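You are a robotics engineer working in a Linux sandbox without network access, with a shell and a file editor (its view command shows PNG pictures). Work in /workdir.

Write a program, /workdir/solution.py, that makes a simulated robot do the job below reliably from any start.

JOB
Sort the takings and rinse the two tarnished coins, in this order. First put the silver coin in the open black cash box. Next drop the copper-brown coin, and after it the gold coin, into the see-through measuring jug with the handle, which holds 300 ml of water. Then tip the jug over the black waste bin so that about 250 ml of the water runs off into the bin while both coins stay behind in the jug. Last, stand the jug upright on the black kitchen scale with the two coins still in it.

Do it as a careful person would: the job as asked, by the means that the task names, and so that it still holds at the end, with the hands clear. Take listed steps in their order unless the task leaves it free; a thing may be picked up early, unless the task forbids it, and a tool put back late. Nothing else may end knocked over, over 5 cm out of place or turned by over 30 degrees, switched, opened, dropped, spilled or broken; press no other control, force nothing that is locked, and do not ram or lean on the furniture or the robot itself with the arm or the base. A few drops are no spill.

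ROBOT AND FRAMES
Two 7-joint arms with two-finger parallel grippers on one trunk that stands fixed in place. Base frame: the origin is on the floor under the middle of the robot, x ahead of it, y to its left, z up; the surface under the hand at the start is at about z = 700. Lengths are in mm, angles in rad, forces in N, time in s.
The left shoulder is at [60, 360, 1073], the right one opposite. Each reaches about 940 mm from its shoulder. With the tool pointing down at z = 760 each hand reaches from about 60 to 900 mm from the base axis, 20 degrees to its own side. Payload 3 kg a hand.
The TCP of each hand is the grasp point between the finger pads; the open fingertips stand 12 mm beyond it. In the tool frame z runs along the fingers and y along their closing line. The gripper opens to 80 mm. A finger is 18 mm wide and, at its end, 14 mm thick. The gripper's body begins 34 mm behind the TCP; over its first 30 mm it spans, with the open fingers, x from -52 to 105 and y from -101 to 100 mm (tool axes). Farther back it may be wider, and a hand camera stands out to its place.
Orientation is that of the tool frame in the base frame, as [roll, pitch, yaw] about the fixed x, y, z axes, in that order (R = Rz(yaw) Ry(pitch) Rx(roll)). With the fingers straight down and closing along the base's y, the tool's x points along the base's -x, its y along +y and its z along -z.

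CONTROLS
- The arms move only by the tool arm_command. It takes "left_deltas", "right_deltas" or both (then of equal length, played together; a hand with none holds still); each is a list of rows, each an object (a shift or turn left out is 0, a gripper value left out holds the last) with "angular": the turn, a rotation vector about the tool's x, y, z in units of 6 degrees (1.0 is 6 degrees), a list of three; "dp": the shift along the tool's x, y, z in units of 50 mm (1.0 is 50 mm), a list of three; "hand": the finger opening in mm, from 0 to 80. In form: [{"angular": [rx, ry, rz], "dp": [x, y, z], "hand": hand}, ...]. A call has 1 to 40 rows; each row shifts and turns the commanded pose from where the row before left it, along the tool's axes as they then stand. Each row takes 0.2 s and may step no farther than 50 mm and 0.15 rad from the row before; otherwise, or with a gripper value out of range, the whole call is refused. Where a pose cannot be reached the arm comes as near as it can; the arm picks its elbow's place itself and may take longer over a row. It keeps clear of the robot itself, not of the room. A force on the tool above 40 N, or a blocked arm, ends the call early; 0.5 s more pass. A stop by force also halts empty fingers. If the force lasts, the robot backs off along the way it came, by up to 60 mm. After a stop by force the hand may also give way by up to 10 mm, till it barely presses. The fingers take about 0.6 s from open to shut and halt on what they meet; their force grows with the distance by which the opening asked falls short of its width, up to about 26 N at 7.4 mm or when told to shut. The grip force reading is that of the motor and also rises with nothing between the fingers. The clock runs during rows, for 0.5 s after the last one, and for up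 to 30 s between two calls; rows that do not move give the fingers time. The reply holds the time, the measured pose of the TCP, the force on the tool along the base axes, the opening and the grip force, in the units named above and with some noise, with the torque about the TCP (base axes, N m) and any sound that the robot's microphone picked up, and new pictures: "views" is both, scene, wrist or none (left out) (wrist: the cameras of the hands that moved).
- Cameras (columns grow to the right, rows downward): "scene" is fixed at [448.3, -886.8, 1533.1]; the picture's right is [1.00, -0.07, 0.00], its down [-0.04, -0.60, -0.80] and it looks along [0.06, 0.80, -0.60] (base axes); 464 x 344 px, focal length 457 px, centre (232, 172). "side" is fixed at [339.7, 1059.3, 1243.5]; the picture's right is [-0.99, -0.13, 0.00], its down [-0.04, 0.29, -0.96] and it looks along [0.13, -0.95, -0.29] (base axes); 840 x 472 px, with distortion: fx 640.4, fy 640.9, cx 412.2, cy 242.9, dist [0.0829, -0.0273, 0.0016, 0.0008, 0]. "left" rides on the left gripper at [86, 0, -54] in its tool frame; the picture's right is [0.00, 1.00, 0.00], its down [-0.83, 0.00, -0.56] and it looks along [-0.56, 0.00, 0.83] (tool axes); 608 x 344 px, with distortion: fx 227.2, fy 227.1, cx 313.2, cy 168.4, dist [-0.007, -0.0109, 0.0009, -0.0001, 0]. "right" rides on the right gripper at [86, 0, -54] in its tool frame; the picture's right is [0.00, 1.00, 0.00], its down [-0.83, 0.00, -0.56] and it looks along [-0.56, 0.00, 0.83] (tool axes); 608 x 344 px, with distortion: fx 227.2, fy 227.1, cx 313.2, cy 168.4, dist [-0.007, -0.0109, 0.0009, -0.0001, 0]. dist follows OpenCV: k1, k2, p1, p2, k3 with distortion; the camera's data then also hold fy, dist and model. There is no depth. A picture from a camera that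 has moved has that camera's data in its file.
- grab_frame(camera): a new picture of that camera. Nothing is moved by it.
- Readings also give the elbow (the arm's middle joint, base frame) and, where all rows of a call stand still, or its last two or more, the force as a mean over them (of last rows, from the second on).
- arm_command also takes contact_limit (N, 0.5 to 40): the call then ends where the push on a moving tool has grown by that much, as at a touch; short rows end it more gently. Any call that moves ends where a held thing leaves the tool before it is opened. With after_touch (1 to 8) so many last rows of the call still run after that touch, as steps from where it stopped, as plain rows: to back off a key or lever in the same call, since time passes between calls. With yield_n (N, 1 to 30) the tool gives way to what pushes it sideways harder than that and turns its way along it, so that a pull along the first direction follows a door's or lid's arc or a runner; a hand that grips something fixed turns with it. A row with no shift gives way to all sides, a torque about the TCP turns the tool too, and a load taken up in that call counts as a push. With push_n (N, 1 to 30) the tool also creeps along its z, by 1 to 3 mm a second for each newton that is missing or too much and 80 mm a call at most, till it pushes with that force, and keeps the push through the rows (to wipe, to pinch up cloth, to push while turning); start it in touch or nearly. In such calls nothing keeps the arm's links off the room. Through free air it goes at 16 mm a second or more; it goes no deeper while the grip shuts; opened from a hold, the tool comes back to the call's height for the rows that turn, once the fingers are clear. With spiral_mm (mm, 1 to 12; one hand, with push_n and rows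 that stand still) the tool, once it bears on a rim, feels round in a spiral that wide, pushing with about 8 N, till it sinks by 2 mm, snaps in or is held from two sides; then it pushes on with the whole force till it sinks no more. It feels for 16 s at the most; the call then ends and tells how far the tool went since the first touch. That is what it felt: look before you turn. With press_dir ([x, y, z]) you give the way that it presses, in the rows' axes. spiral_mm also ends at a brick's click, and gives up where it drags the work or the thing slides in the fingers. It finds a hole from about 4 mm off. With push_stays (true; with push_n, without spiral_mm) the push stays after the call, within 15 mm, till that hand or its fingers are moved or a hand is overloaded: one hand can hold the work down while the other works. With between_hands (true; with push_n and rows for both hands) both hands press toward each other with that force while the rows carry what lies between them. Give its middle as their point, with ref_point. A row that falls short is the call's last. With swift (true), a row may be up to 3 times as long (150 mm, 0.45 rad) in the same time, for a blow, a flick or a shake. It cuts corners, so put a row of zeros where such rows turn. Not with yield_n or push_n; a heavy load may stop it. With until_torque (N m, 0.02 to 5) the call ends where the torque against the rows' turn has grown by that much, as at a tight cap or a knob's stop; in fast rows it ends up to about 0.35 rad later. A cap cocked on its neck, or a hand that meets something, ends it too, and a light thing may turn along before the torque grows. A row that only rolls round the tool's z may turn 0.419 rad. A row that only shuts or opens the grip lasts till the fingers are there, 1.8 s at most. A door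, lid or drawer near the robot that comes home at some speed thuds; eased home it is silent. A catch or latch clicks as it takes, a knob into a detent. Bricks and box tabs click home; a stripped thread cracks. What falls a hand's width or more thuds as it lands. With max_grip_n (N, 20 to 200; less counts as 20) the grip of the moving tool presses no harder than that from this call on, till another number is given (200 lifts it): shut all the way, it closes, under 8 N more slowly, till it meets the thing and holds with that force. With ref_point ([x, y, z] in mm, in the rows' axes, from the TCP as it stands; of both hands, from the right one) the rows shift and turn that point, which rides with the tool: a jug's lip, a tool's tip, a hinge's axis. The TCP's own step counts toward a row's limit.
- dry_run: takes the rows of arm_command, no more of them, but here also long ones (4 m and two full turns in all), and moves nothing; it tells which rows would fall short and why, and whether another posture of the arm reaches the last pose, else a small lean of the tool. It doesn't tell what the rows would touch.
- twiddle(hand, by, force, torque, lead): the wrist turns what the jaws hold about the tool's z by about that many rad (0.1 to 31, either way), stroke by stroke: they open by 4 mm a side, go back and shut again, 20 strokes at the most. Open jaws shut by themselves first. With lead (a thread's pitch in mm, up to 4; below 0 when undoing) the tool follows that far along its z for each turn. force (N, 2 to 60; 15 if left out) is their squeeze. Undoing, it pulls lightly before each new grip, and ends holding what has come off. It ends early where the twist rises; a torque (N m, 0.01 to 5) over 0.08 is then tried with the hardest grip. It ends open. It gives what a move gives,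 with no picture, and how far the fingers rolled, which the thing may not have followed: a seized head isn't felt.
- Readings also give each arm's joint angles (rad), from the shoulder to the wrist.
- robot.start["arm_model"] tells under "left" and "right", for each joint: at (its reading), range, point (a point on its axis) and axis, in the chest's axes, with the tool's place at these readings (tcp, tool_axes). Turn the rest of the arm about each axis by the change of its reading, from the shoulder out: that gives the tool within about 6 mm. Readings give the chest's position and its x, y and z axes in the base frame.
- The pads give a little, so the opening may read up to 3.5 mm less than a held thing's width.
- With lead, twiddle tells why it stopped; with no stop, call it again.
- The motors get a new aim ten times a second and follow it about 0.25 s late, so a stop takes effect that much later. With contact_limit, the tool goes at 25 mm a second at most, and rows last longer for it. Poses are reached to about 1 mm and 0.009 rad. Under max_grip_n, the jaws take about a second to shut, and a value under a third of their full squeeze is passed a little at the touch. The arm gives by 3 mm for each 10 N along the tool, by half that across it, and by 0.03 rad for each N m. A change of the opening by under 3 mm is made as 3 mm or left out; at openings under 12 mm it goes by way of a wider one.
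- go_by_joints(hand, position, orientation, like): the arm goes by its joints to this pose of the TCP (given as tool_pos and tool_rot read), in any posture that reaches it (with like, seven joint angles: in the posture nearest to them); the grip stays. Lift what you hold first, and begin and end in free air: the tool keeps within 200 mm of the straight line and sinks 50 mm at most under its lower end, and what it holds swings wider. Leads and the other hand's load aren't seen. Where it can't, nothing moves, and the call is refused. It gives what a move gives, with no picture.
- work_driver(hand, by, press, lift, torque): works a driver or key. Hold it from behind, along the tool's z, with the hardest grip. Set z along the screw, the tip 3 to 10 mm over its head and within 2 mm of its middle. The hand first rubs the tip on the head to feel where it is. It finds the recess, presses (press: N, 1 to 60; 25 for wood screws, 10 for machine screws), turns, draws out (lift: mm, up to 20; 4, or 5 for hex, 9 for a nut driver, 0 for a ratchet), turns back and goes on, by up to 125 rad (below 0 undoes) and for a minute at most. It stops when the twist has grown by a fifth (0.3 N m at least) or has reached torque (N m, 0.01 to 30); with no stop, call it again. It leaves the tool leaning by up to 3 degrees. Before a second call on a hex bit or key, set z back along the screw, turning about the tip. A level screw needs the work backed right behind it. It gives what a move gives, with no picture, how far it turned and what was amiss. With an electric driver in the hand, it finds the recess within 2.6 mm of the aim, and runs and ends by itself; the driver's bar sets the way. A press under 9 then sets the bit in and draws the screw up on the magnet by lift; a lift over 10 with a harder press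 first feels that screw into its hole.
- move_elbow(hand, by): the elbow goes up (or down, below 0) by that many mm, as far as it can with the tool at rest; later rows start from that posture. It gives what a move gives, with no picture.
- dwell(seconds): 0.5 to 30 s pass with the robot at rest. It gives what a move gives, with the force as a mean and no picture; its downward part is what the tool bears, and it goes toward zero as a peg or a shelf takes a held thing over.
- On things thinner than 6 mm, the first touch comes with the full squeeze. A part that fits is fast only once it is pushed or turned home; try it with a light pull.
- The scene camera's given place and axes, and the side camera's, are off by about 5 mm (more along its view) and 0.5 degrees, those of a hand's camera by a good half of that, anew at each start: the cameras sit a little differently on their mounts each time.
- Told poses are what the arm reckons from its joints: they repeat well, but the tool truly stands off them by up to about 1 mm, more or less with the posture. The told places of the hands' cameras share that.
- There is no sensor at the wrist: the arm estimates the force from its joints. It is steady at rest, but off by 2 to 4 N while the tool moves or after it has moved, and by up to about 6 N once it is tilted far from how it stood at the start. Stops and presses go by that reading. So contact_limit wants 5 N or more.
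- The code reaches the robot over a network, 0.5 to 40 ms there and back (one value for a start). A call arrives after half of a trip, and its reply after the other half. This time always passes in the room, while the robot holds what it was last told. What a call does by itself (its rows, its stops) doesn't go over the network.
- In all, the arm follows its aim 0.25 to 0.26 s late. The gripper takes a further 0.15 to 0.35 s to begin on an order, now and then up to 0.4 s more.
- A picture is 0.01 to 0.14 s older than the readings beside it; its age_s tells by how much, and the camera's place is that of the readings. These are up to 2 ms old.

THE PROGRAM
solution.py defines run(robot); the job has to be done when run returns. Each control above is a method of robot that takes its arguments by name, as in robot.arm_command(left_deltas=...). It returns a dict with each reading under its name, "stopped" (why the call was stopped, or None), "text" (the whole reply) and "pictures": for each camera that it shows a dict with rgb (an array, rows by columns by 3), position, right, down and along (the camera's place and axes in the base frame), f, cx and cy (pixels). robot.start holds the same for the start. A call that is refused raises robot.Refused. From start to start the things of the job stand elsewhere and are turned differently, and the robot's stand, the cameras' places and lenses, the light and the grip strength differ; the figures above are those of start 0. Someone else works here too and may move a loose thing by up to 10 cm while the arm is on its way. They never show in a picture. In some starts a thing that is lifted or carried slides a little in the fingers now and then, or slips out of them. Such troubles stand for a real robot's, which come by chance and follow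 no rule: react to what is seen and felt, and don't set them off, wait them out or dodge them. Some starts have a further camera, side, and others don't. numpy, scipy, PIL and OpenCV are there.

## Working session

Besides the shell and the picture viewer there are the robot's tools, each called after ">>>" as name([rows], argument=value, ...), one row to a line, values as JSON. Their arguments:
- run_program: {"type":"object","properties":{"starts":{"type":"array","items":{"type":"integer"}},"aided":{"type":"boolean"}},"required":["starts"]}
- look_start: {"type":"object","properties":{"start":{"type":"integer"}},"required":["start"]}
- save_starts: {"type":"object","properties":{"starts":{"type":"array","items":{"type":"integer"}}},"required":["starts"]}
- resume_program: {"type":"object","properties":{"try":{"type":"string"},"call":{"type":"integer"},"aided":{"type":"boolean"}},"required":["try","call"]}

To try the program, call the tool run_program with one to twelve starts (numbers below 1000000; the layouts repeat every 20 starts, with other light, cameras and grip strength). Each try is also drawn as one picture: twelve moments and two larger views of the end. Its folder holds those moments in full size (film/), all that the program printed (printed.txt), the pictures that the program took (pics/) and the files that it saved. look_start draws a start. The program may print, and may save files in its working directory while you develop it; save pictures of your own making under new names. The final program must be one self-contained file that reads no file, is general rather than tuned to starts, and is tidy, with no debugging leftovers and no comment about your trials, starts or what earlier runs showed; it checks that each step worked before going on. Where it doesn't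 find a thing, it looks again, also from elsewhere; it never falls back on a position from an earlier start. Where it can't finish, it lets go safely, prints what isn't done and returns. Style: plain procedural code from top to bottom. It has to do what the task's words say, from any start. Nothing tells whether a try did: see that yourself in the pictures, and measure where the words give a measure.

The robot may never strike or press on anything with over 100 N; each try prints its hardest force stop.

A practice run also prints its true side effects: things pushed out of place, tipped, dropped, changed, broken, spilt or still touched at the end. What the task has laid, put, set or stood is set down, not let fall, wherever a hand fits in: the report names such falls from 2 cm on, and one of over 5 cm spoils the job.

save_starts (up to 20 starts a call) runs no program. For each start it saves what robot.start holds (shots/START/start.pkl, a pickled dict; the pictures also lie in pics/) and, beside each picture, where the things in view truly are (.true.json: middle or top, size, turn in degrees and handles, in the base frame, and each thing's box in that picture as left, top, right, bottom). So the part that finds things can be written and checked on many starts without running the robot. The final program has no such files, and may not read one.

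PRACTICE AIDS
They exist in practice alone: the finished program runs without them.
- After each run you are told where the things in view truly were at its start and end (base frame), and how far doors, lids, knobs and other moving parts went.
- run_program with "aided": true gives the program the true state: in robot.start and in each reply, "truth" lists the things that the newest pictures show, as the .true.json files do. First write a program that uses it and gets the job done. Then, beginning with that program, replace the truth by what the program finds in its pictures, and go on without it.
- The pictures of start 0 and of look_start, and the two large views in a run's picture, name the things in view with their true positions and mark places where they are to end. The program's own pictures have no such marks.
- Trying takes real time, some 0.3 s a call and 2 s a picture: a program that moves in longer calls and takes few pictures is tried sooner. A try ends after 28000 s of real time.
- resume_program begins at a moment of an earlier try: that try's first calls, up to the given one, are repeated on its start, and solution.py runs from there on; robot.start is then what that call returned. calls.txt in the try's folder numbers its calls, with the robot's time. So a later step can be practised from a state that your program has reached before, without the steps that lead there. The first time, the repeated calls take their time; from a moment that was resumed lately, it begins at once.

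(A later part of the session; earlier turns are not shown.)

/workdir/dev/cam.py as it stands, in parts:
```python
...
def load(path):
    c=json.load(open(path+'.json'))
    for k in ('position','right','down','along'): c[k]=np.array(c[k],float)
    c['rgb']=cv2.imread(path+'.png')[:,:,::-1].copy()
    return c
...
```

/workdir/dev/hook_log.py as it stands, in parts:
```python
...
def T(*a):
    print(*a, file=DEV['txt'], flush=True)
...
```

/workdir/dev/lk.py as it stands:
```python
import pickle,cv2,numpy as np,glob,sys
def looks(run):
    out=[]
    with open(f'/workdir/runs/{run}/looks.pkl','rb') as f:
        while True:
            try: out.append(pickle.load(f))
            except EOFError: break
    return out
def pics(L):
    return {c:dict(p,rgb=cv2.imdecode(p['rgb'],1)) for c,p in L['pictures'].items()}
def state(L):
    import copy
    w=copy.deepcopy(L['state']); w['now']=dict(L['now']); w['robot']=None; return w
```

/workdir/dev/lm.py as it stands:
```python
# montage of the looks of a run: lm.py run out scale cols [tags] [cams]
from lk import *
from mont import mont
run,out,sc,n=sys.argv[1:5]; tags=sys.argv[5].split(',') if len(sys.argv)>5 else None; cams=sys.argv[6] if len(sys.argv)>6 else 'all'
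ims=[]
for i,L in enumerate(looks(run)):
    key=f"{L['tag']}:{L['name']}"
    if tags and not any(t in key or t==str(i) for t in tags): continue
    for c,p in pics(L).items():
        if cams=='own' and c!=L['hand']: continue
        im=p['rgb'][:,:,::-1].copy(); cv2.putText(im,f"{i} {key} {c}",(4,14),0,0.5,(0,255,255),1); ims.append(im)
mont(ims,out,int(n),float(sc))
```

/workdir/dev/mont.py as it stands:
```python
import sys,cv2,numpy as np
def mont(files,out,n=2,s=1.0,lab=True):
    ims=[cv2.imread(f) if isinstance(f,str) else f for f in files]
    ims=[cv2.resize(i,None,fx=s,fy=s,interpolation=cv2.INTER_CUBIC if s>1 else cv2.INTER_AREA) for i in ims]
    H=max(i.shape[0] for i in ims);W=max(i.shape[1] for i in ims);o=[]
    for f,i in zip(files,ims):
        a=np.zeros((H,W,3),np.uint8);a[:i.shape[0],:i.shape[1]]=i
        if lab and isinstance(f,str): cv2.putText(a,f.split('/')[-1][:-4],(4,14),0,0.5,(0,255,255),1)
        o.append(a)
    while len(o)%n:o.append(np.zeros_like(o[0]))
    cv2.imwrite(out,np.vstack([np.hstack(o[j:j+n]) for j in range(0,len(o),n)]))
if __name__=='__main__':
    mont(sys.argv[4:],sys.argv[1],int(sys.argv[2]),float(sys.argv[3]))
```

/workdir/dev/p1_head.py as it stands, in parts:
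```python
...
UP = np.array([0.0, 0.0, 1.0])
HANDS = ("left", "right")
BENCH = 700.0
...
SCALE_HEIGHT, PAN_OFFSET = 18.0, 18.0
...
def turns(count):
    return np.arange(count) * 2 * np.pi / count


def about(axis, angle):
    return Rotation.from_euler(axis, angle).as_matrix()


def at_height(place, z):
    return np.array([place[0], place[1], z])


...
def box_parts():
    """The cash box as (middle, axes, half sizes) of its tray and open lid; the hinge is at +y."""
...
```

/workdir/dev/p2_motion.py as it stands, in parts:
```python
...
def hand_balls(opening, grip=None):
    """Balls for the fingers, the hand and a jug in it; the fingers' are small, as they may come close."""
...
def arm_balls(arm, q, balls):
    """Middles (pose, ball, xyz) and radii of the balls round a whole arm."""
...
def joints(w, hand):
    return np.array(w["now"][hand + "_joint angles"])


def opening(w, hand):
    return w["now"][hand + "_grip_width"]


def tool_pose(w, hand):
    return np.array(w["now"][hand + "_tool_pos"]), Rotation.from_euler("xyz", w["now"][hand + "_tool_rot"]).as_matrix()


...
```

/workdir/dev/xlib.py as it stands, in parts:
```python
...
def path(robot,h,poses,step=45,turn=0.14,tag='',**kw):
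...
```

View /workdir/v/a.png

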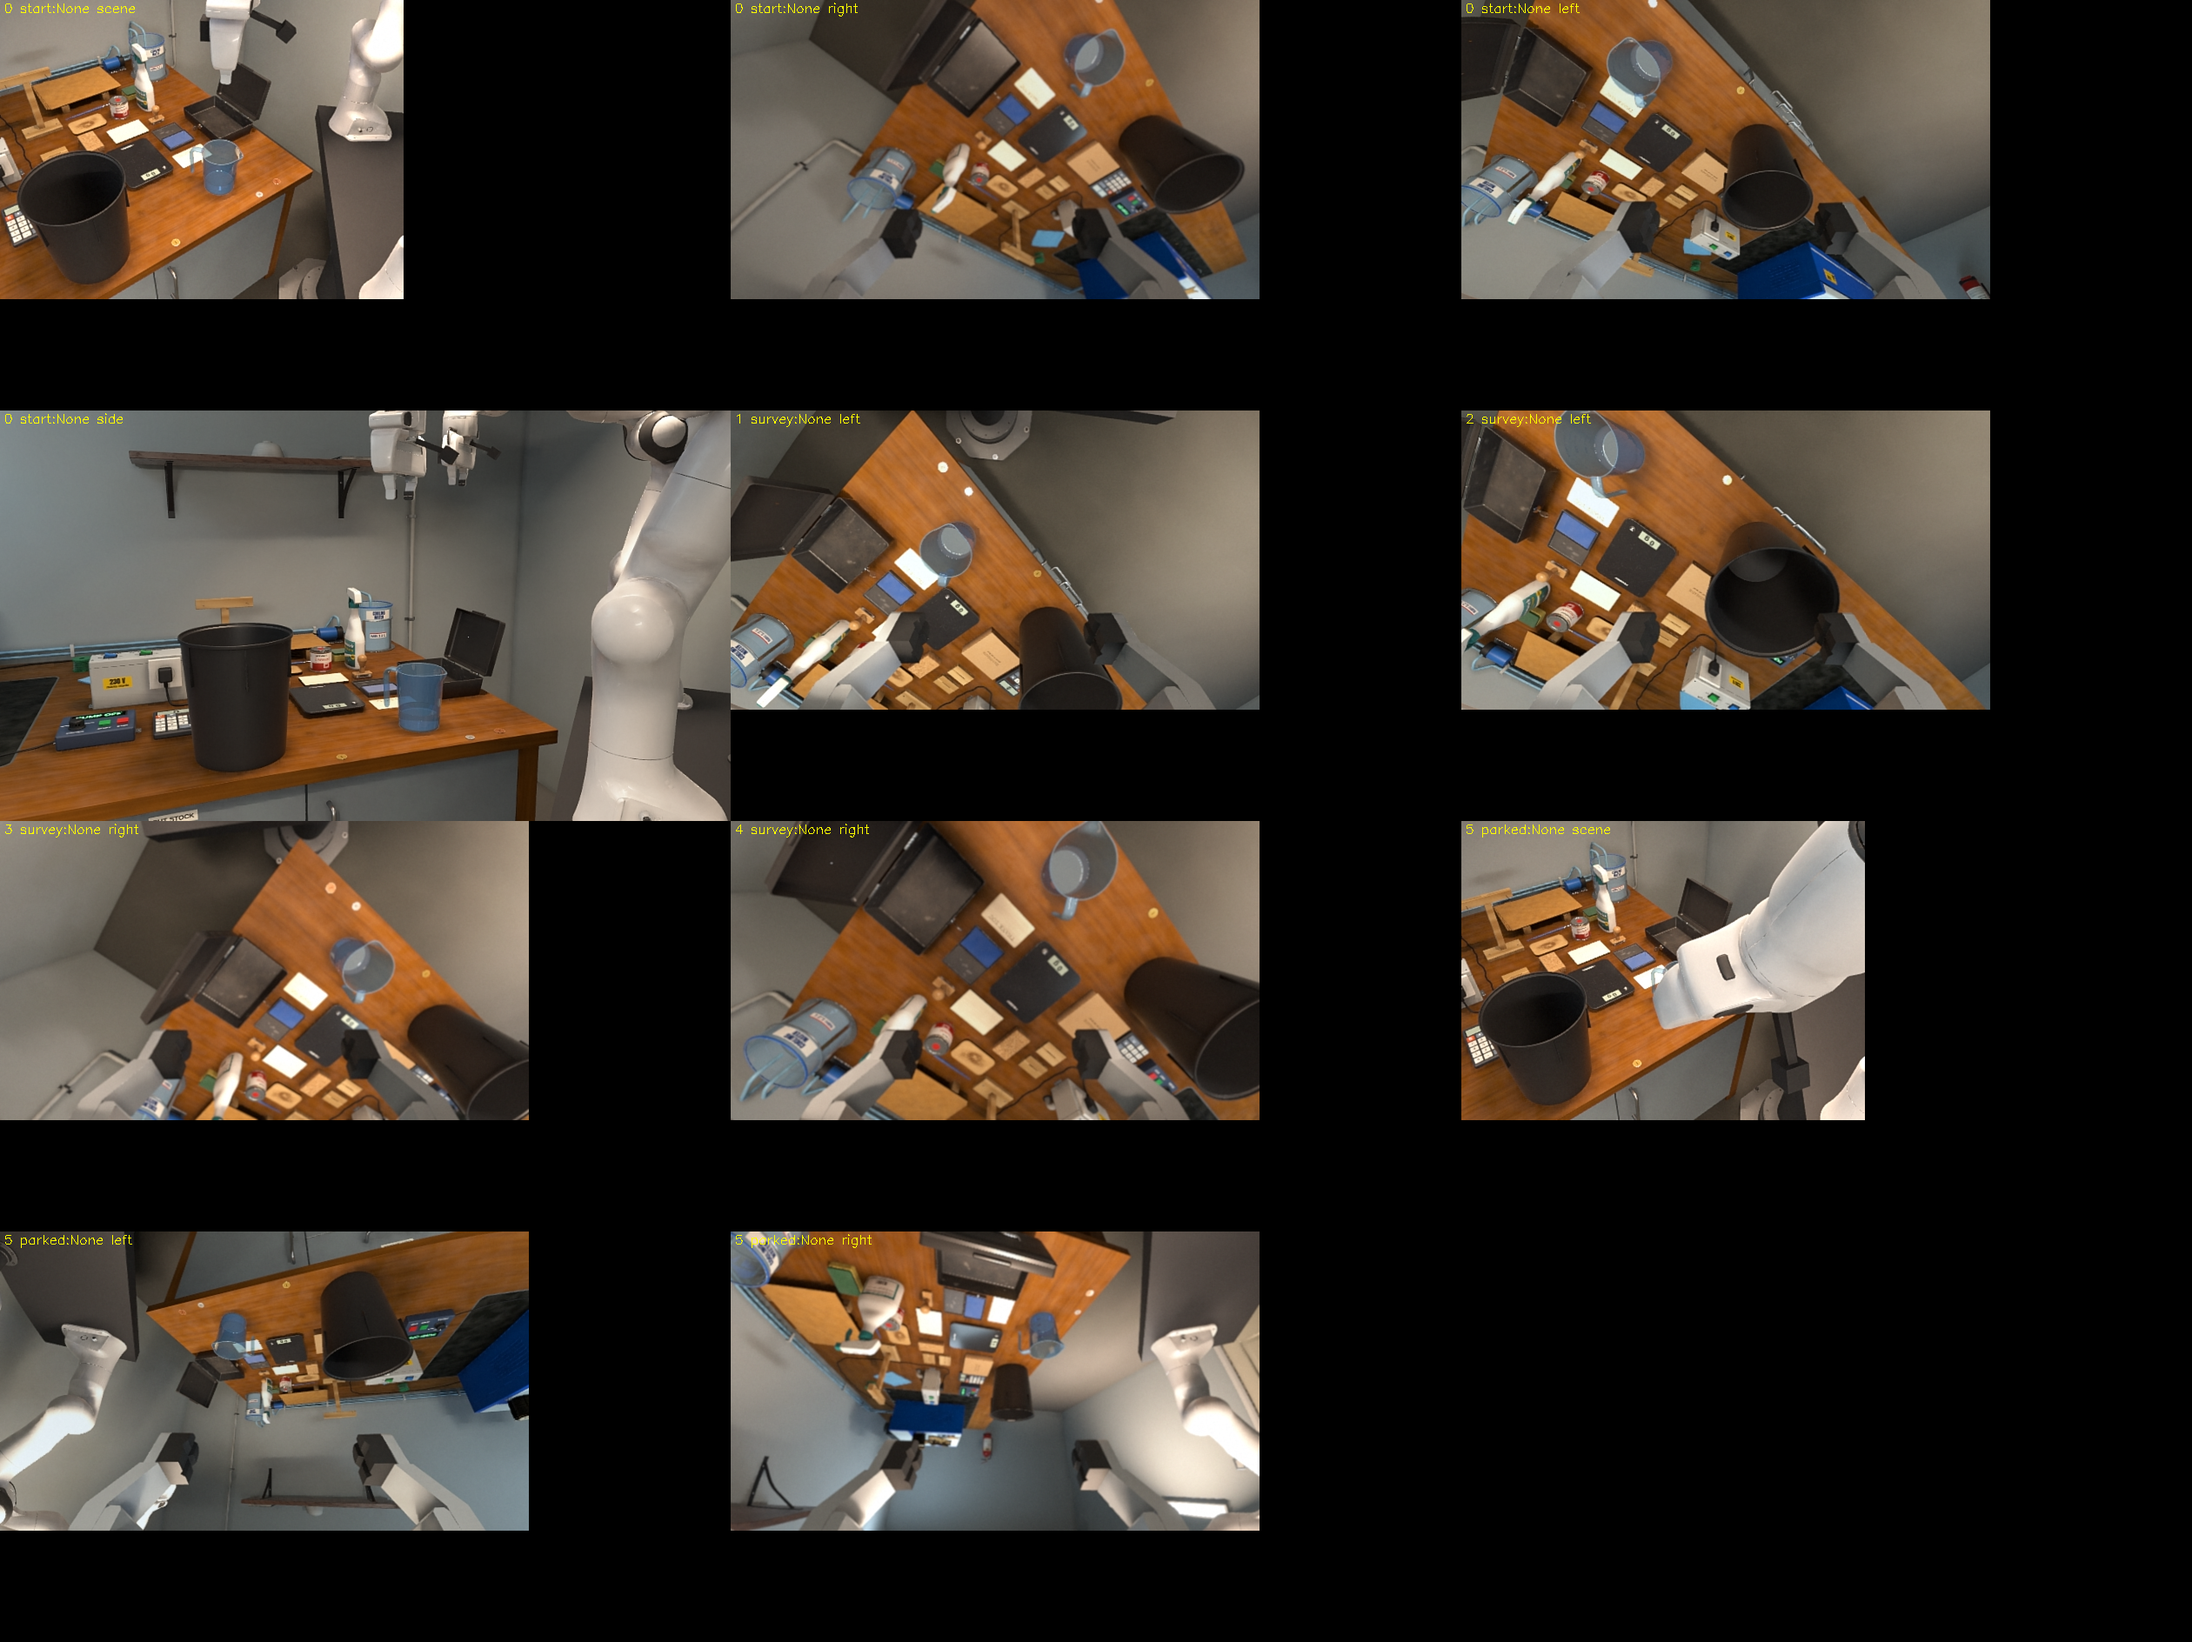

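View /workdir/v/b.png

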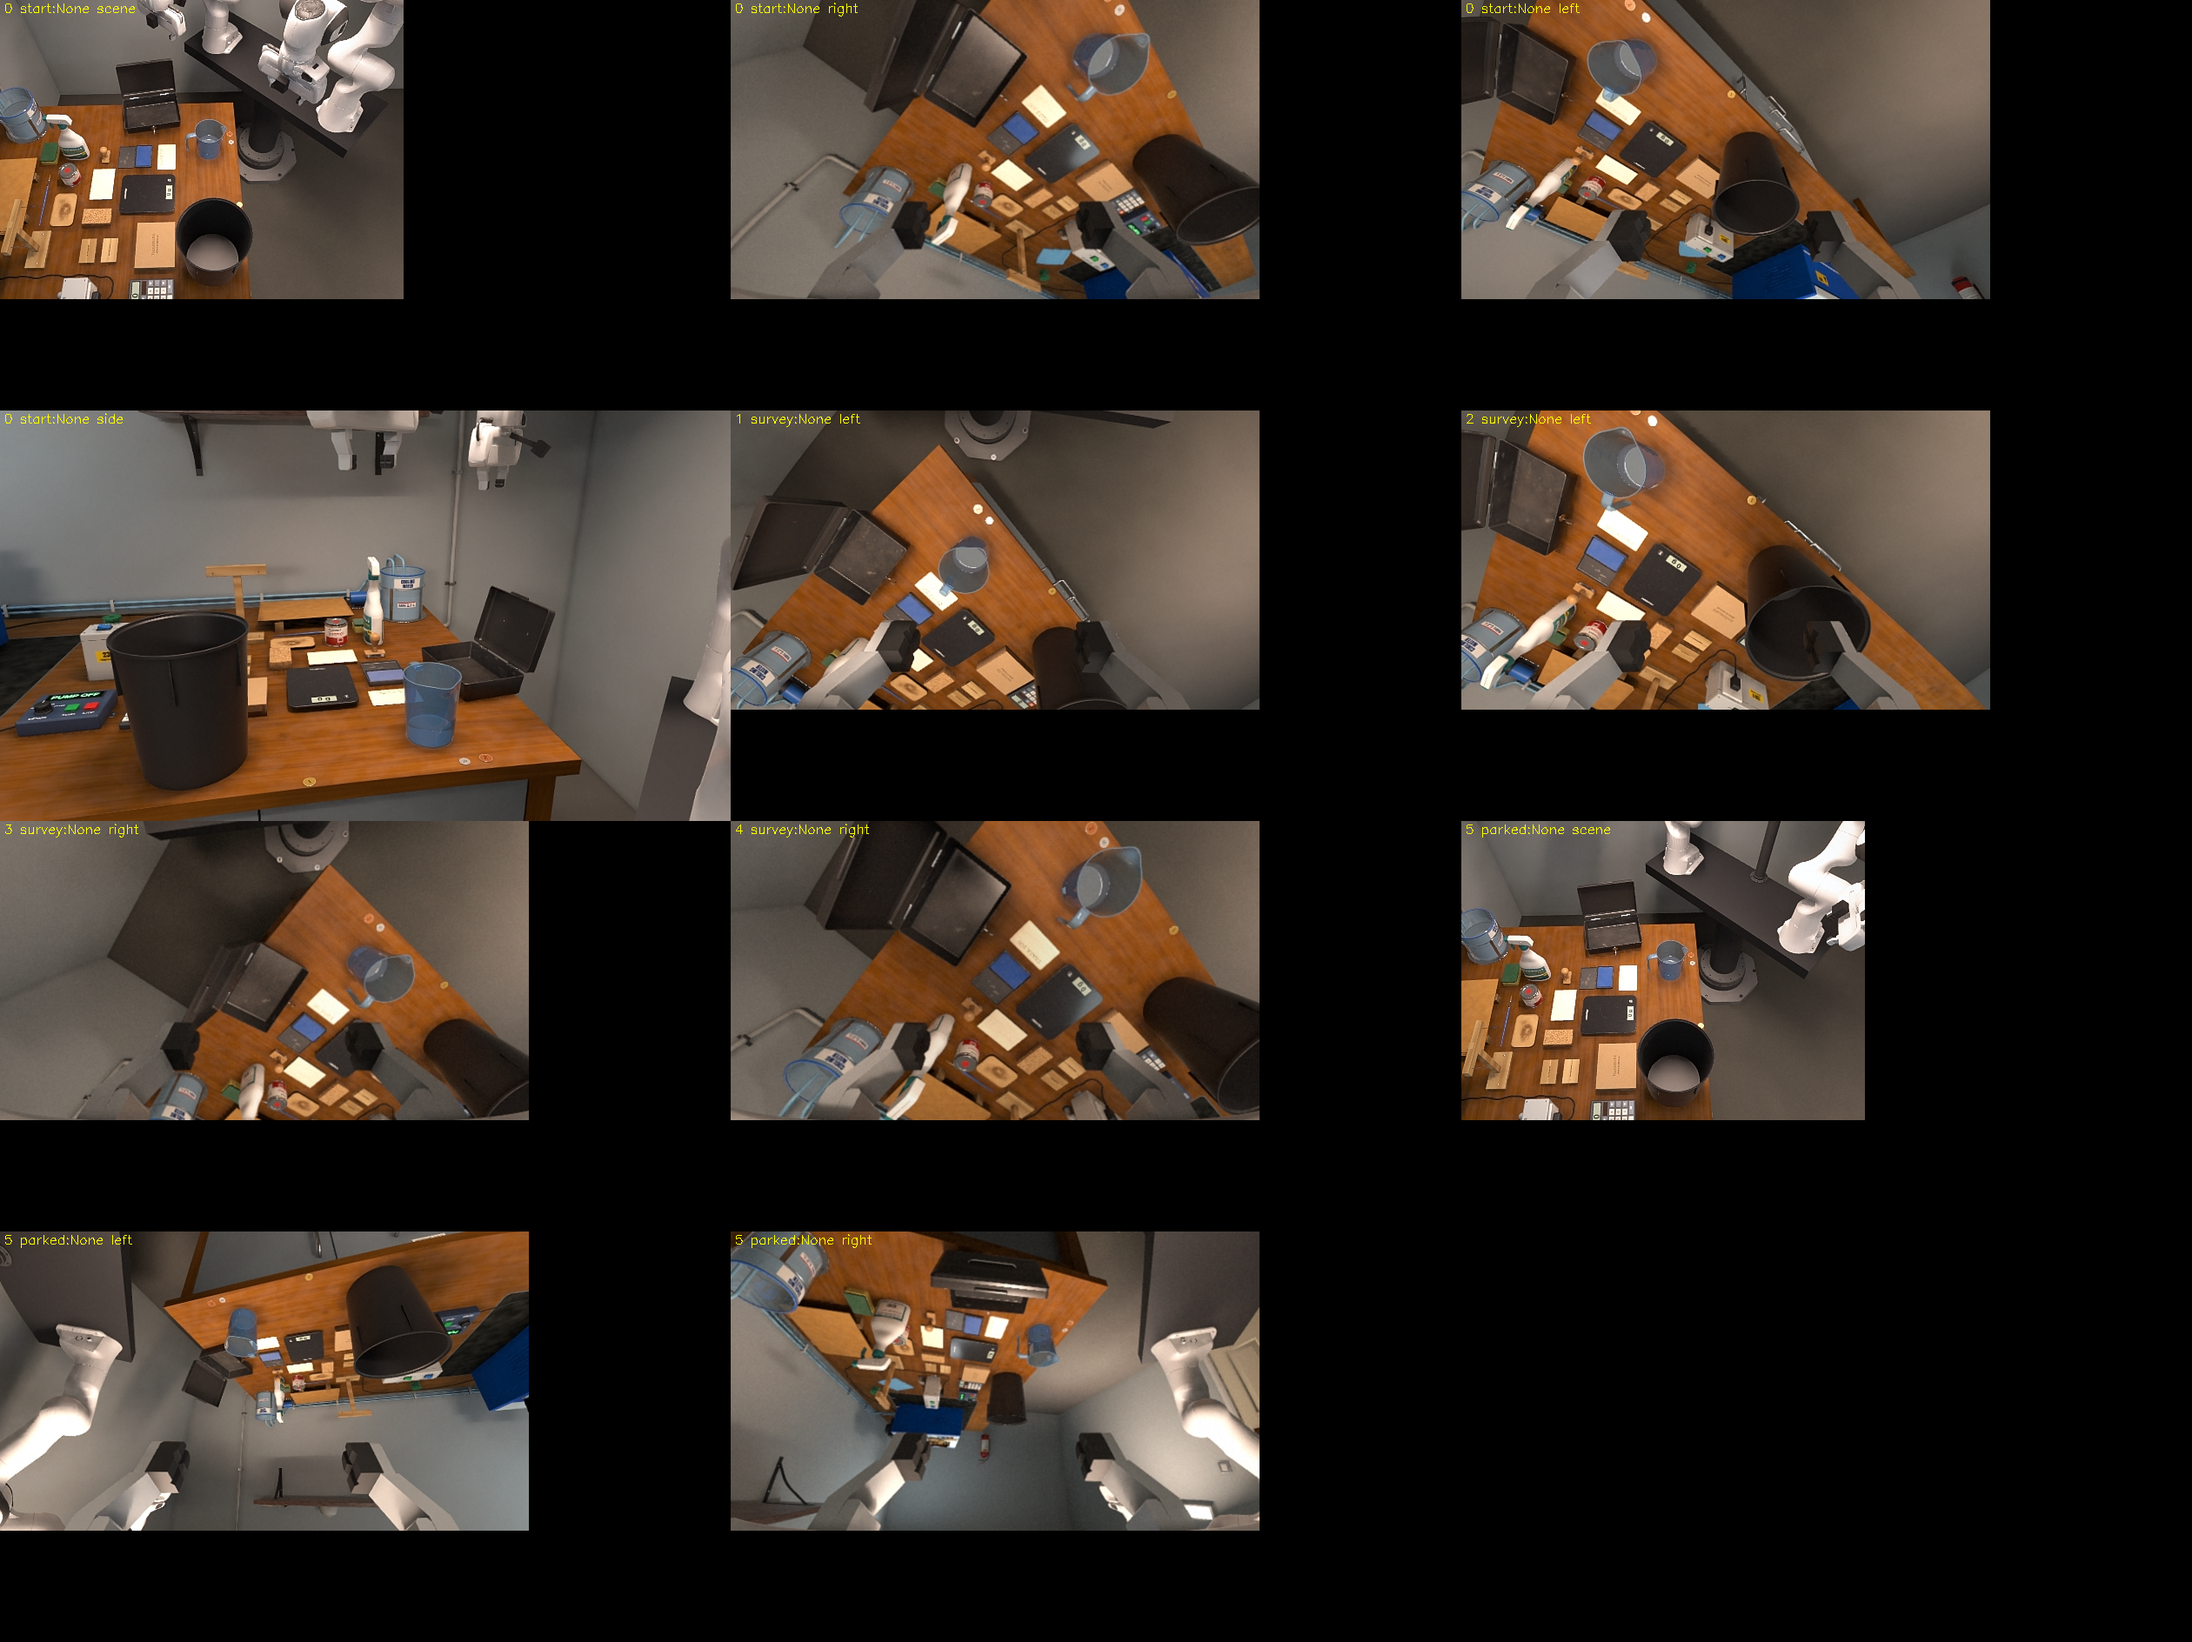

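```bash
cd /workdir/dev; python3 - <<'E'
from lk import *
import pickle
seen=set()
for s in range(20):
    st=pickle.load(open(f'/workdir/shots/{s}/start.pkl','rb'))
    for c,p in st['pictures'].items():
        k=(c,p['rgb'].shape,round(p['f']),p.get('model'),str(p.get('dist')))
        if k not in seen: seen.add(k); print(s,k,[x for x in p if x not in('rgb','position','right','down','along','f','cx','cy')])
L=looks('010_start27')
print([(i,l['tag'],l['name'],l['hand'],list(l['pictures'])) for i,l in enumerate(L)])
E
python3 lm.py 010_start27 ../v/a.png 0.66 4 check,grip,arrived,lost own
```

```text
0 ('scene', (344, 464, 3), 457, None, 'None') ['age_s']
0 ('right', (344, 608, 3), 227, 'radial', '[-0.007  -0.0109  0.0009 -0.0001  0.    ]') ['fy', 'dist', 'model', 'age_s']
0 ('left', (344, 608, 3), 227, 'radial', '[-0.007  -0.0109  0.0009 -0.0001  0.    ]') ['fy', 'dist', 'model', 'age_s']
0 ('side', (472, 840, 3), 640, 'radial', '[ 0.0829 -0.0273  0.0016  0.0008  0.    ]') ['fy', 'dist', 'model', 'age_s']
1 ('scene', (344, 464, 3), 389, None, 'None') ['age_s']
2 ('scene', (344, 464, 3), 353, None, 'None') ['age_s']
2 ('side', (472, 840, 3), 546, 'radial', '[ 0.0829 -0.0273  0.0016  0.0008  0.    ]') ['fy', 'dist', 'model', 'age_s']
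3 ('scene', (344, 464, 3), 387, None, 'None') ['age_s']
3 ('side', (472, 840, 3), 480, 'radial', '[ 0.0829 -0.0273  0.0016  0.0008  0.    ]') ['fy', 'dist', 'model', 'age_s']
4 ('scene', (344, 464, 3), 469, None, 'None') ['age_s']
5 ('scene', (344, 464, 3), 369, None, 'None') ['age_s']
6 ('scene', (344, 464, 3), 375, None, 'None') ['age_s']
7 ('scene', (344, 464, 3), 381, None, 'None') ['age_s']
8 ('scene', (344, 464, 3), 367, None, 'None') ['age_s']
9 ('scene', (344, 464, 3), 451, None, 'None') ['age_s']
9 ('side', (472, 840, 3), 565, 'radial', '[ 0.0829 -0.0273  0.0016  0.0008  0.    ]') ['fy', 'dist', 'model', 'age_s']
10 ('scene', (344, 464, 3), 473, None, 'None') ['age_s']
12 ('scene', (344, 464, 3), 368, None, 'None') ['age_s']
12 ('side', (472, 840, 3), 541, 'radial', '[ 0.0829 -0.0273  0.0016  0.0008  0.    ]') ['fy', 'dist', 'model', 'age_s']
13 ('scene', (344, 464, 3), 458, None, 'None') ['age_s']
13 ('side', (472, 840, 3), 499, 'radial', '[ 0.0829 -0.0273  0.0016  0.0008  0.    ]') ['fy', 'dist', 'model', 'age_s']
14 ('scene', (344, 464, 3), 417, None, 'None') ['age_s']
14 ('side', (472, 840, 3), 560, 'radial', '[ 0.0829 -0.0273  0.0016  0.0008  0.    ]') ['fy', 'dist', 'model', 'age_s']
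15 ('scene', (344, 464, 3), 370, None, 'None') ['age_s']
15 ('side', (472, 840, 3), 524, 'radial', '[ 0.0829 -0.0273  0.0016  0.0008  0.    ]') ['fy', 'dist', 'model', 'age_s']
16 ('scene', (344, 464, 3), 399, None, 'None') ['age_s']
16 ('side', (472, 840, 3), 575, 'radial', '[ 0.0829 -0.0273  0.0016  0.0008  0.    ]') ['fy', 'dist', 'model', 'age_s']
17 ('scene', (344, 464, 3), 332, None, 'None') ['age_s']
18 ('side', (472, 840, 3), 465, 'radial', '[ 0.0829 -0.0273  0.0016  0.0008  0.    ]') ['fy', 'dist', 'model', 'age_s']
19 ('side', (472, 840, 3), 457, 'radial', '[ 0.0829 -0.0273  0.0016  0.0008  0.    ]') ['fy', 'dist', 'model', 'age_s']
[(0, 'start', None, None, ['scene', 'right', 'left', 'side']), (1, 'survey', None, 'left', ['left']), (2, 'survey', None, 'left', ['left']), (3, 'survey', None, 'right', ['right']), (4, 'survey', None, 'right', ['right']), (5, 'parked', None, None, ['scene', 'left', 'right']), (6, 'check', 'jug', 'right', ['right', 'scene', 'left']), (7, 'check', 'silver', 'right', ['right']), (8, 'check', 'silver', 'right', ['right']), (9, 'check', 'box', 'right', ['right', 'scene', 'left']), (10, 'check', 'box', 'right', ['right', 'scene', 'left']), (11, 'arrived', 'silver', 'right', ['right', 'scene']), (12, 'check', 'jug', 'left', ['left', 'scene', 'right']), (13, 'check', 'copper', 'left', ['left']), (14, 'check', 'copper', 'left', ['left']), (15, 'check', 'jug', 'left', ['left', 'scene', 'right']), (16, 'check', 'jug', 'left', ['left', 'scene', 'right']), (17, 'arrived', 'copper', 'left', ['left', 'scene']), (18, 'check', 'jug', 'left', ['left', 'scene', 'right']), (19, 'check', 'gold', 'left', ['left']), (20, 'check', 'gold', 'left', ['left']), (21, 'check', 'jug', 'left', ['left', 'scene', 'right']), (22, 'check', 'jug', 'left', ['left', 'scene',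 'right']), (23, 'arrived', 'gold', 'left', ['left', 'scene']), (24, 'check', 'jug', 'left', ['left', 'scene', 'right']), (25, 'check', 'jug', 'left', ['left', 'scene', 'right']), (26, 'grip', 'jug', 'left', ['left']), (27, 'grip', 'jug', 'left', ['left']), (28, 'check', 'bin', 'left', ['left', 'scene', 'right']), (29, 'grip', 'jug', 'left', ['left']), (30, 'check', 'bin', 'left', ['left', 'scene', 'right']), (31, 'grip', 'jug', 'left', ['left']), (32, 'grip', 'jug', 'left', ['left']), (33, 'grip', 'jug', 'left', ['left']), (34, 'grip', 'jug', 'left', ['left']), (35, 'check', 'scale', 'left', ['left', 'scene', 'right']), (36, 'check', 'jug', 'left', ['left', 'scene', 'right'])]
```

View /workdir/v/a.png

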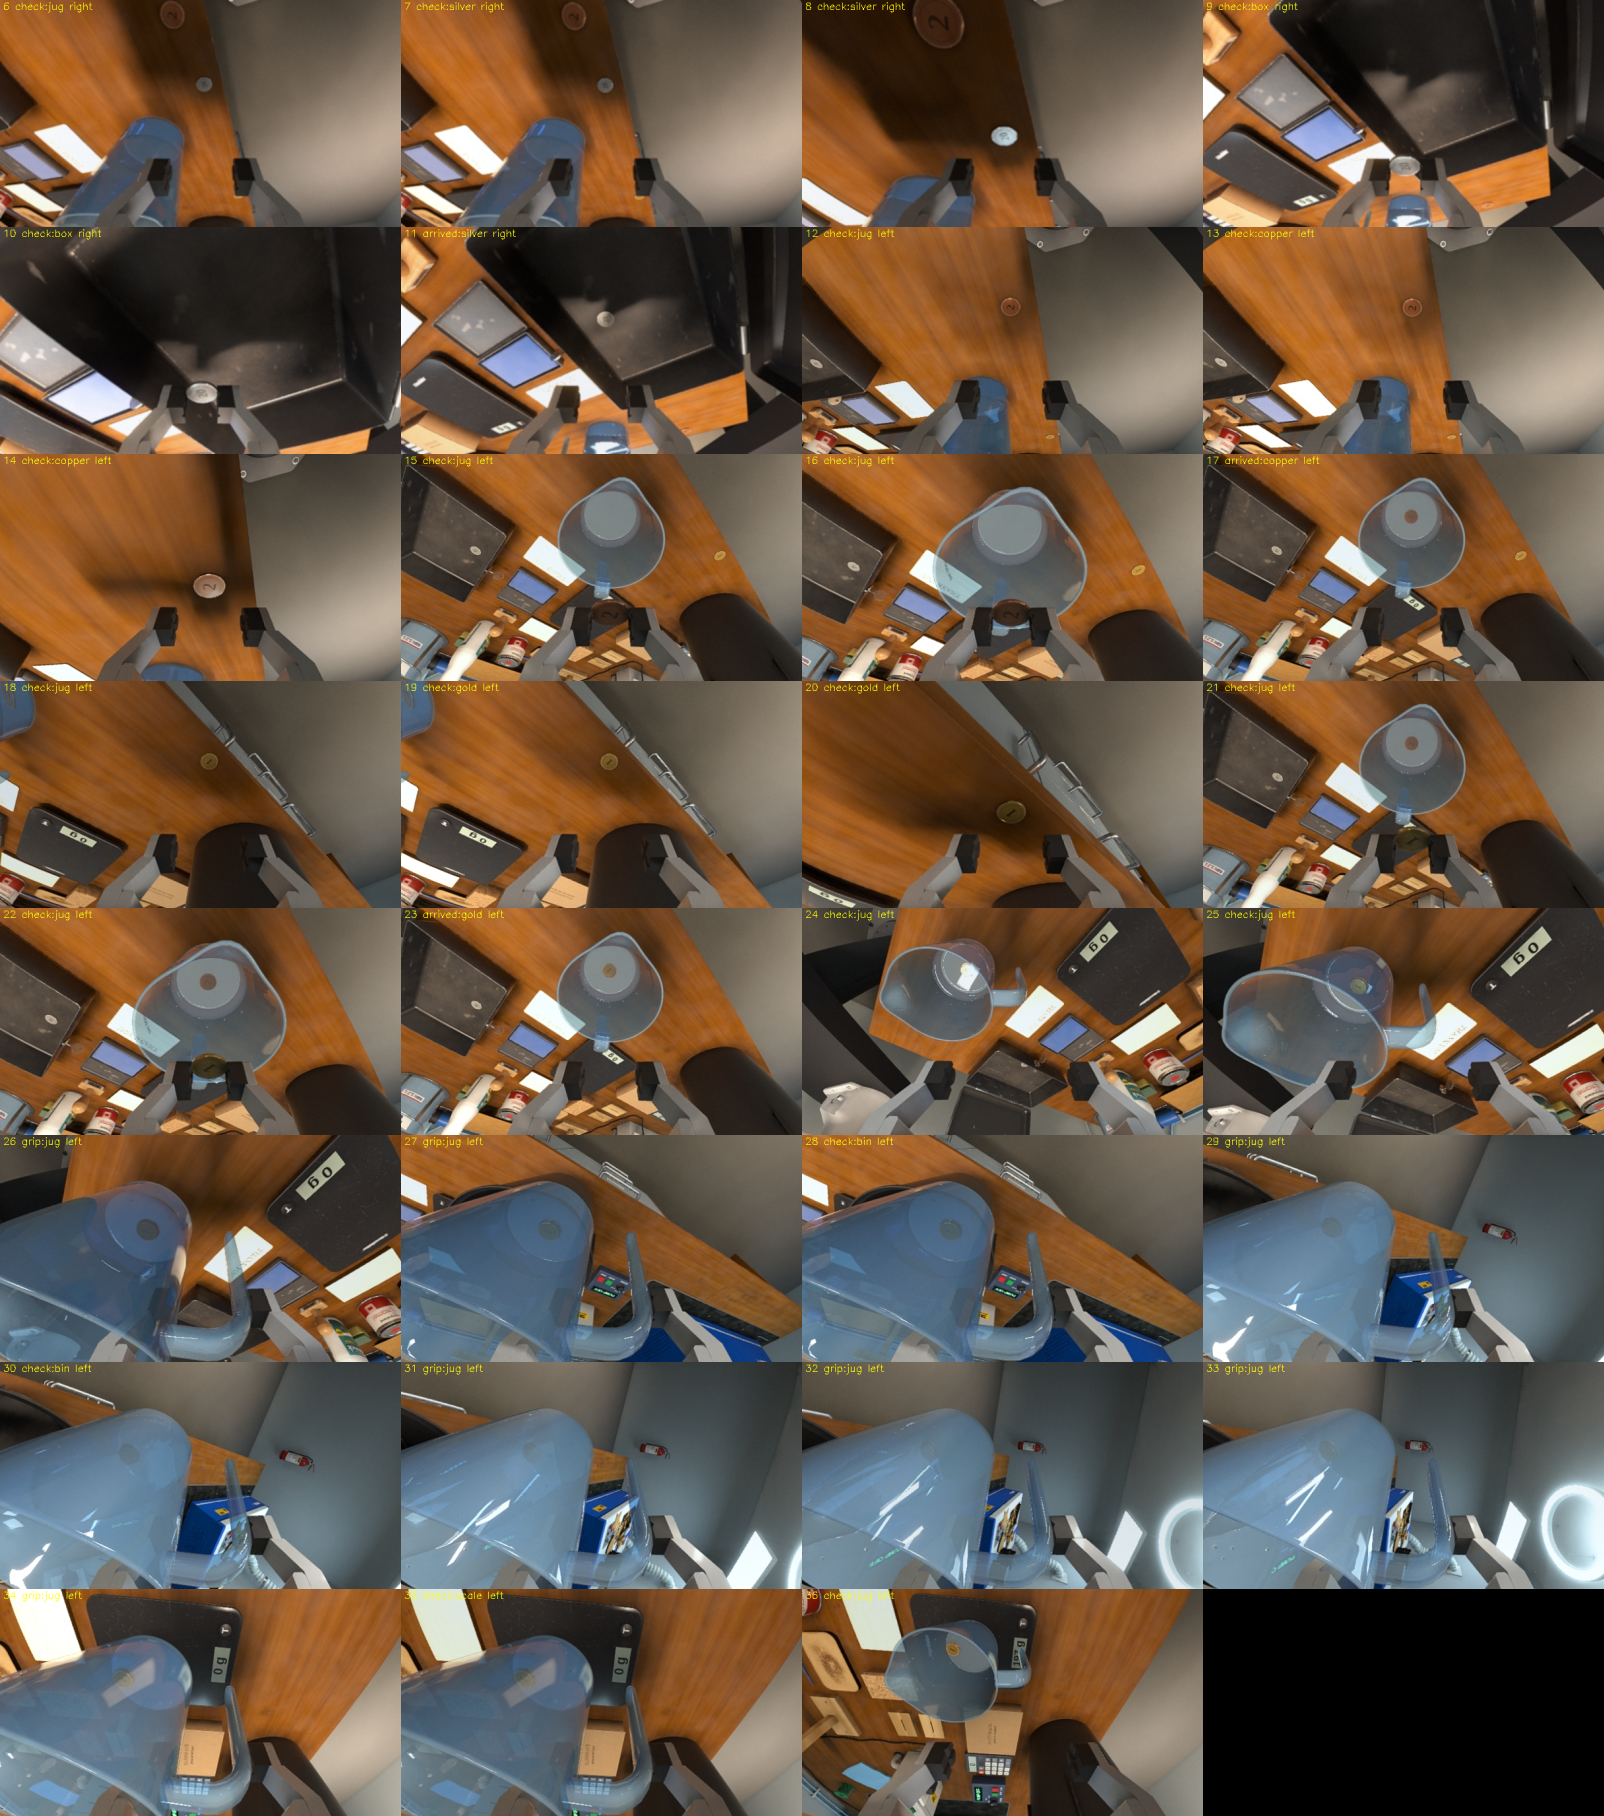

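```bash
cd /workdir/dev; python3 - <<'E'
from lk import *
from mont import mont
ims=[]
for run,i,c in (('010_start27',2,'left'),('010_start27',14,'left'),('010_start22',2,'left'),('009_start3',1,'left')):
    p=pics(looks(run)[i])[c]; im=p['rgb'][:,:,::-1]
    ims.append(np.clip((im[205:325,150:490]/255.)**0.6*255,0,255).astype(np.uint8))
mont(ims,'../v/a.png',2,2.6)
E
```

```text
(no output)
```

View /workdir/v/a.png

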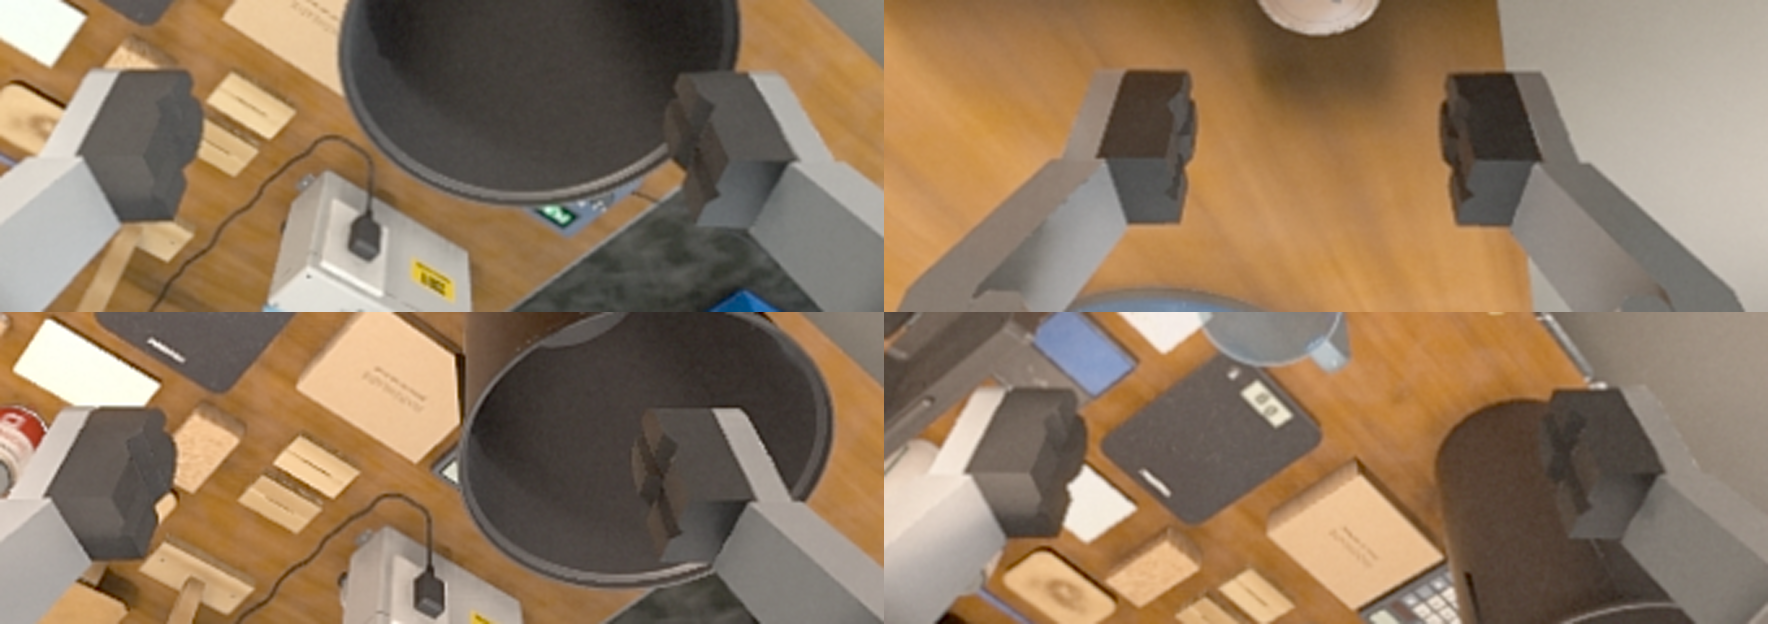

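```bash
cd /workdir/dev; cat > p3_sight.py <<'E'
# ---------------------------------------------------------------- pictures

def ring(radius, z, x=0.0, y=0.0, count=36):
    return np.array([(x + radius * np.cos(a), y + radius * np.sin(a), z) for a in turns(count)])


def block(low, high):
    return np.array(list(product(*np.linspace(low, high, 5).T)))


# The things as convex parts, each a cloud of points in the thing's own frame.
SHAPES = {
    "jug": [np.vstack([ring(50, 0), ring(58.5, 141), ring(60, 143)]),
            np.vstack([ring(56, 110), ring(60, 143), ring(18, 143, -55)]),
            block((58, -11, 124), (90, 11, 136)), block((88, -11, 27), (100, 11, 128))],
    "bin": [np.vstack([ring(95, 0), ring(117, 262), ring(120, 268)])],
    "box": [middle + block(-half, half) @ axes.T for middle, axes, half in box_parts()],
    "scale": [np.vstack([ring(14, z, x, y - PAN_OFFSET, 12) for x in (-61, 61) for y in (-88, 88) for z in (4, 17)])],
}


def pad_parts(width):
    return [block((-9, side * (width / 2 + 1), -3), (9, side * (width / 2 + 9.5), 12)) for side in (-1, 1)]


def finger_parts(width):
    return [np.vstack([block((-10, side * (width / 2 + inner), z), (10, side * (width / 2 + outer), z))
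                       for z, inner, outer in levels])
            for side in (-1, 1) for levels in (((12, 0, 14), (-4, 0, 15)), ((-2, 6, 16), (-40, 6, 32)))]


def place_frame(place, z=BENCH):
    return at_height(place, z), about("z", place[2])


def project(view, X):
    """Pixels and depths of points."""
    seen = (X - view["position"]) @ view["axes"]
    return seen[..., :2] / np.maximum(seen[..., 2:], 1.0) * view["focal"] + view["centre"], seen[..., 2]


def sample(image, pixels):
    return cv2.remap(image, np.float32(pixels), None, cv2.INTER_LINEAR)


def rims(view, parts, frame):
    """For each part, the points that span its silhouette."""
    for part in parts:
        X = frame[0] + part @ frame[1].T
        X = X[project(view, X)[1] > 15]
        if len(X) > 3:
            yield X[cv2.convexHull(np.float32(project(view, X)[0]), returnPoints=False)[:, 0]]


def silhouette(view, parts, frame, margin=0):
    mask = np.zeros(view["rgb"].shape[:2], np.uint8)
    for X in rims(view, parts, frame):
        corners = np.int32(np.round(project(view, X)[0]))
        cv2.fillPoly(mask, [corners], 1)
        if margin:
            cv2.polylines(mask, [corners], True, 1, 2 * margin)
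    return mask


def make_view(w, camera, picture):
    """An undistorted picture with its camera, its colour measures, and a mask of what the robot leaves free."""
    view = {"camera": camera, "position": np.array(picture["position"], float),
            "axes": np.array([picture["right"], picture["down"], picture["along"]], float).T,
            "focal": np.array([picture["f"], picture.get("fy", picture["f"])]),
            "centre": np.array([picture["cx"], picture["cy"]]) - 0.5}
    K = np.vstack([np.c_[np.diag(view["focal"]), view["centre"]], UP])
    rgba = cv2.cvtColor(np.ascontiguousarray(picture["rgb"]), cv2.COLOR_RGB2RGBA)
    rgba = cv2.undistort(rgba, K, np.array(picture.get("dist", np.zeros(5)), float))
    view["rgb"] = np.float32(rgba[..., :3])
    free = cv2.erode(np.uint8(rgba[..., 3] == 255), np.ones((5, 5)), borderValue=0)
    for hand in HANDS:
        if hand == camera:
            view["tool"], view["opening"] = tool_pose(w, hand), opening(w, hand)
            view["position"] += view["tool"][1] @ w["camera_shift"][hand]
            free &= 1 - silhouette(view, finger_parts(view["opening"]), view["tool"], 6)
            continue
        middles, radii = arm_balls(w["arm"][hand], joints(w, hand)[None], hand_balls(60))
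        for pixel, depth, radius in zip(*project(view, middles[0]), np.maximum(radii, 20)):
            if depth > radius:
                cv2.circle(free, np.int32(pixel), int(view["focal"][0] * radius / depth), 0, -1)
    view["free"] = free
    red, green, blue = np.log(cv2.GaussianBlur(view["rgb"], None, 0.7) + 12).transpose(2, 0, 1)
    view["blueness"], view["darkness"] = blue - red, 0.6 * blue - 1.6 * red
    return view


def outline(view, parts, frame, spacing):
    """Evenly spaced points of a shape's silhouette, with their pixels and outward normals."""
    points, normals = [np.zeros((0, 3))], [np.zeros((0, 2))]
    for X in rims(view, parts, frame):
        X = np.vstack([X, X[0]])
        pixels, depths = project(view, X)
        sides = np.diff(pixels, axis=0)
        lengths = np.linalg.norm(sides, axis=1) + 1e-9
        knots = np.r_[0, np.cumsum(lengths)]
        at = np.arange(spacing / 2, knots[-1], spacing)
        weighted = np.stack([np.interp(at, knots, c / depths) for c in (*X.T, 1)], 1)
        points.append(weighted[:, :3] / weighted[:, 3:])
        normals.append((sides[:, ::-1] * [1, -1] / lengths[:, None])[np.searchsorted(knots, at) - 1])
    points, normals = np.vstack(points), np.vstack(normals)
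    pixels = project(view, points)[0]
    if not len(points):
        return points, pixels, normals
    keep = sample(view["free"] & (1 - silhouette(view, parts, frame)), (pixels + 2 * normals)[None])[0] > 0
    return points[keep], pixels[keep], normals[keep]

E
cat > sl.py <<'E'
import sys,time,glob,os; sys.path.insert(0,'/workdir/dev')
from lk import *
from mont import mont
for f in ('p1_head.py','p2_motion.py','p3_sight.py','p4_plan.py'): exec(compile(open('/workdir/dev/'+f).read(),f,'exec'))
RUNS=sorted(p.split('/')[-2] for p in glob.glob('/workdir/runs/*/looks.pkl'))
def st(L,shift=None):
    w=state(L); w.setdefault('camera_shift',{h:np.zeros(3) for h in HANDS})
    if shift is not None: w['camera_shift']=shift
    return w
def views(L,shift=None,only=None):
    w=st(L,shift)
    return [make_view(w,c,p) for c,p in pics(L).items() if c!='side' and (only is None or c in only)]
def draw(v,items,s=1,gamma=0.8,mask=True):
    im=np.clip((v['rgb'][:,:,::-1]/255)**gamma*255,0,255)
    if mask: im=im*(0.6+0.4*v['free'][...,None])
    im=cv2.resize(np.uint8(im),None,fx=s,fy=s,interpolation=cv2.INTER_CUBIC)
    for parts,frame,col in items:
        vv=dict(v,free=np.ones_like(v['free']))
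        _,px,n=outline(vv,parts,frame,4)
        for p,q in zip(px,n):
            cv2.circle(im,np.int32(np.round((p+0.5)*s-0.5)),1 if s>1.5 else 0,col,-1)
    return im
def crop(v,im,X,half,s):
    c=np.int32(project(v,np.array(X,float))[0]*s); h=int(half*s)
    im=cv2.copyMakeBorder(im,h,h,h,h,cv2.BORDER_CONSTANT); c=np.clip(c,0,np.array(im.shape[1::-1])-2*h)
    return im[c[1]:c[1]+2*h,c[0]:c[0]+2*h]
E
python3 - <<'E'
from sl import *
Ls=looks('010_start27'); T=Ls[5]['truth']; ims=[]
for i in (2,4,24,25):
    v=views(Ls[i],only=[Ls[i]['hand']])[0]
    ims.append(draw(v,[(SHAPES[n],place_frame(T[n]),(0,255,0)) for n in SHAPES]+[(pad_parts(v['opening']),v['tool'],(0,255,255))],1.6))
mont(ims,'../v/a.png',2,1)
E
```

```text
(no output)
```

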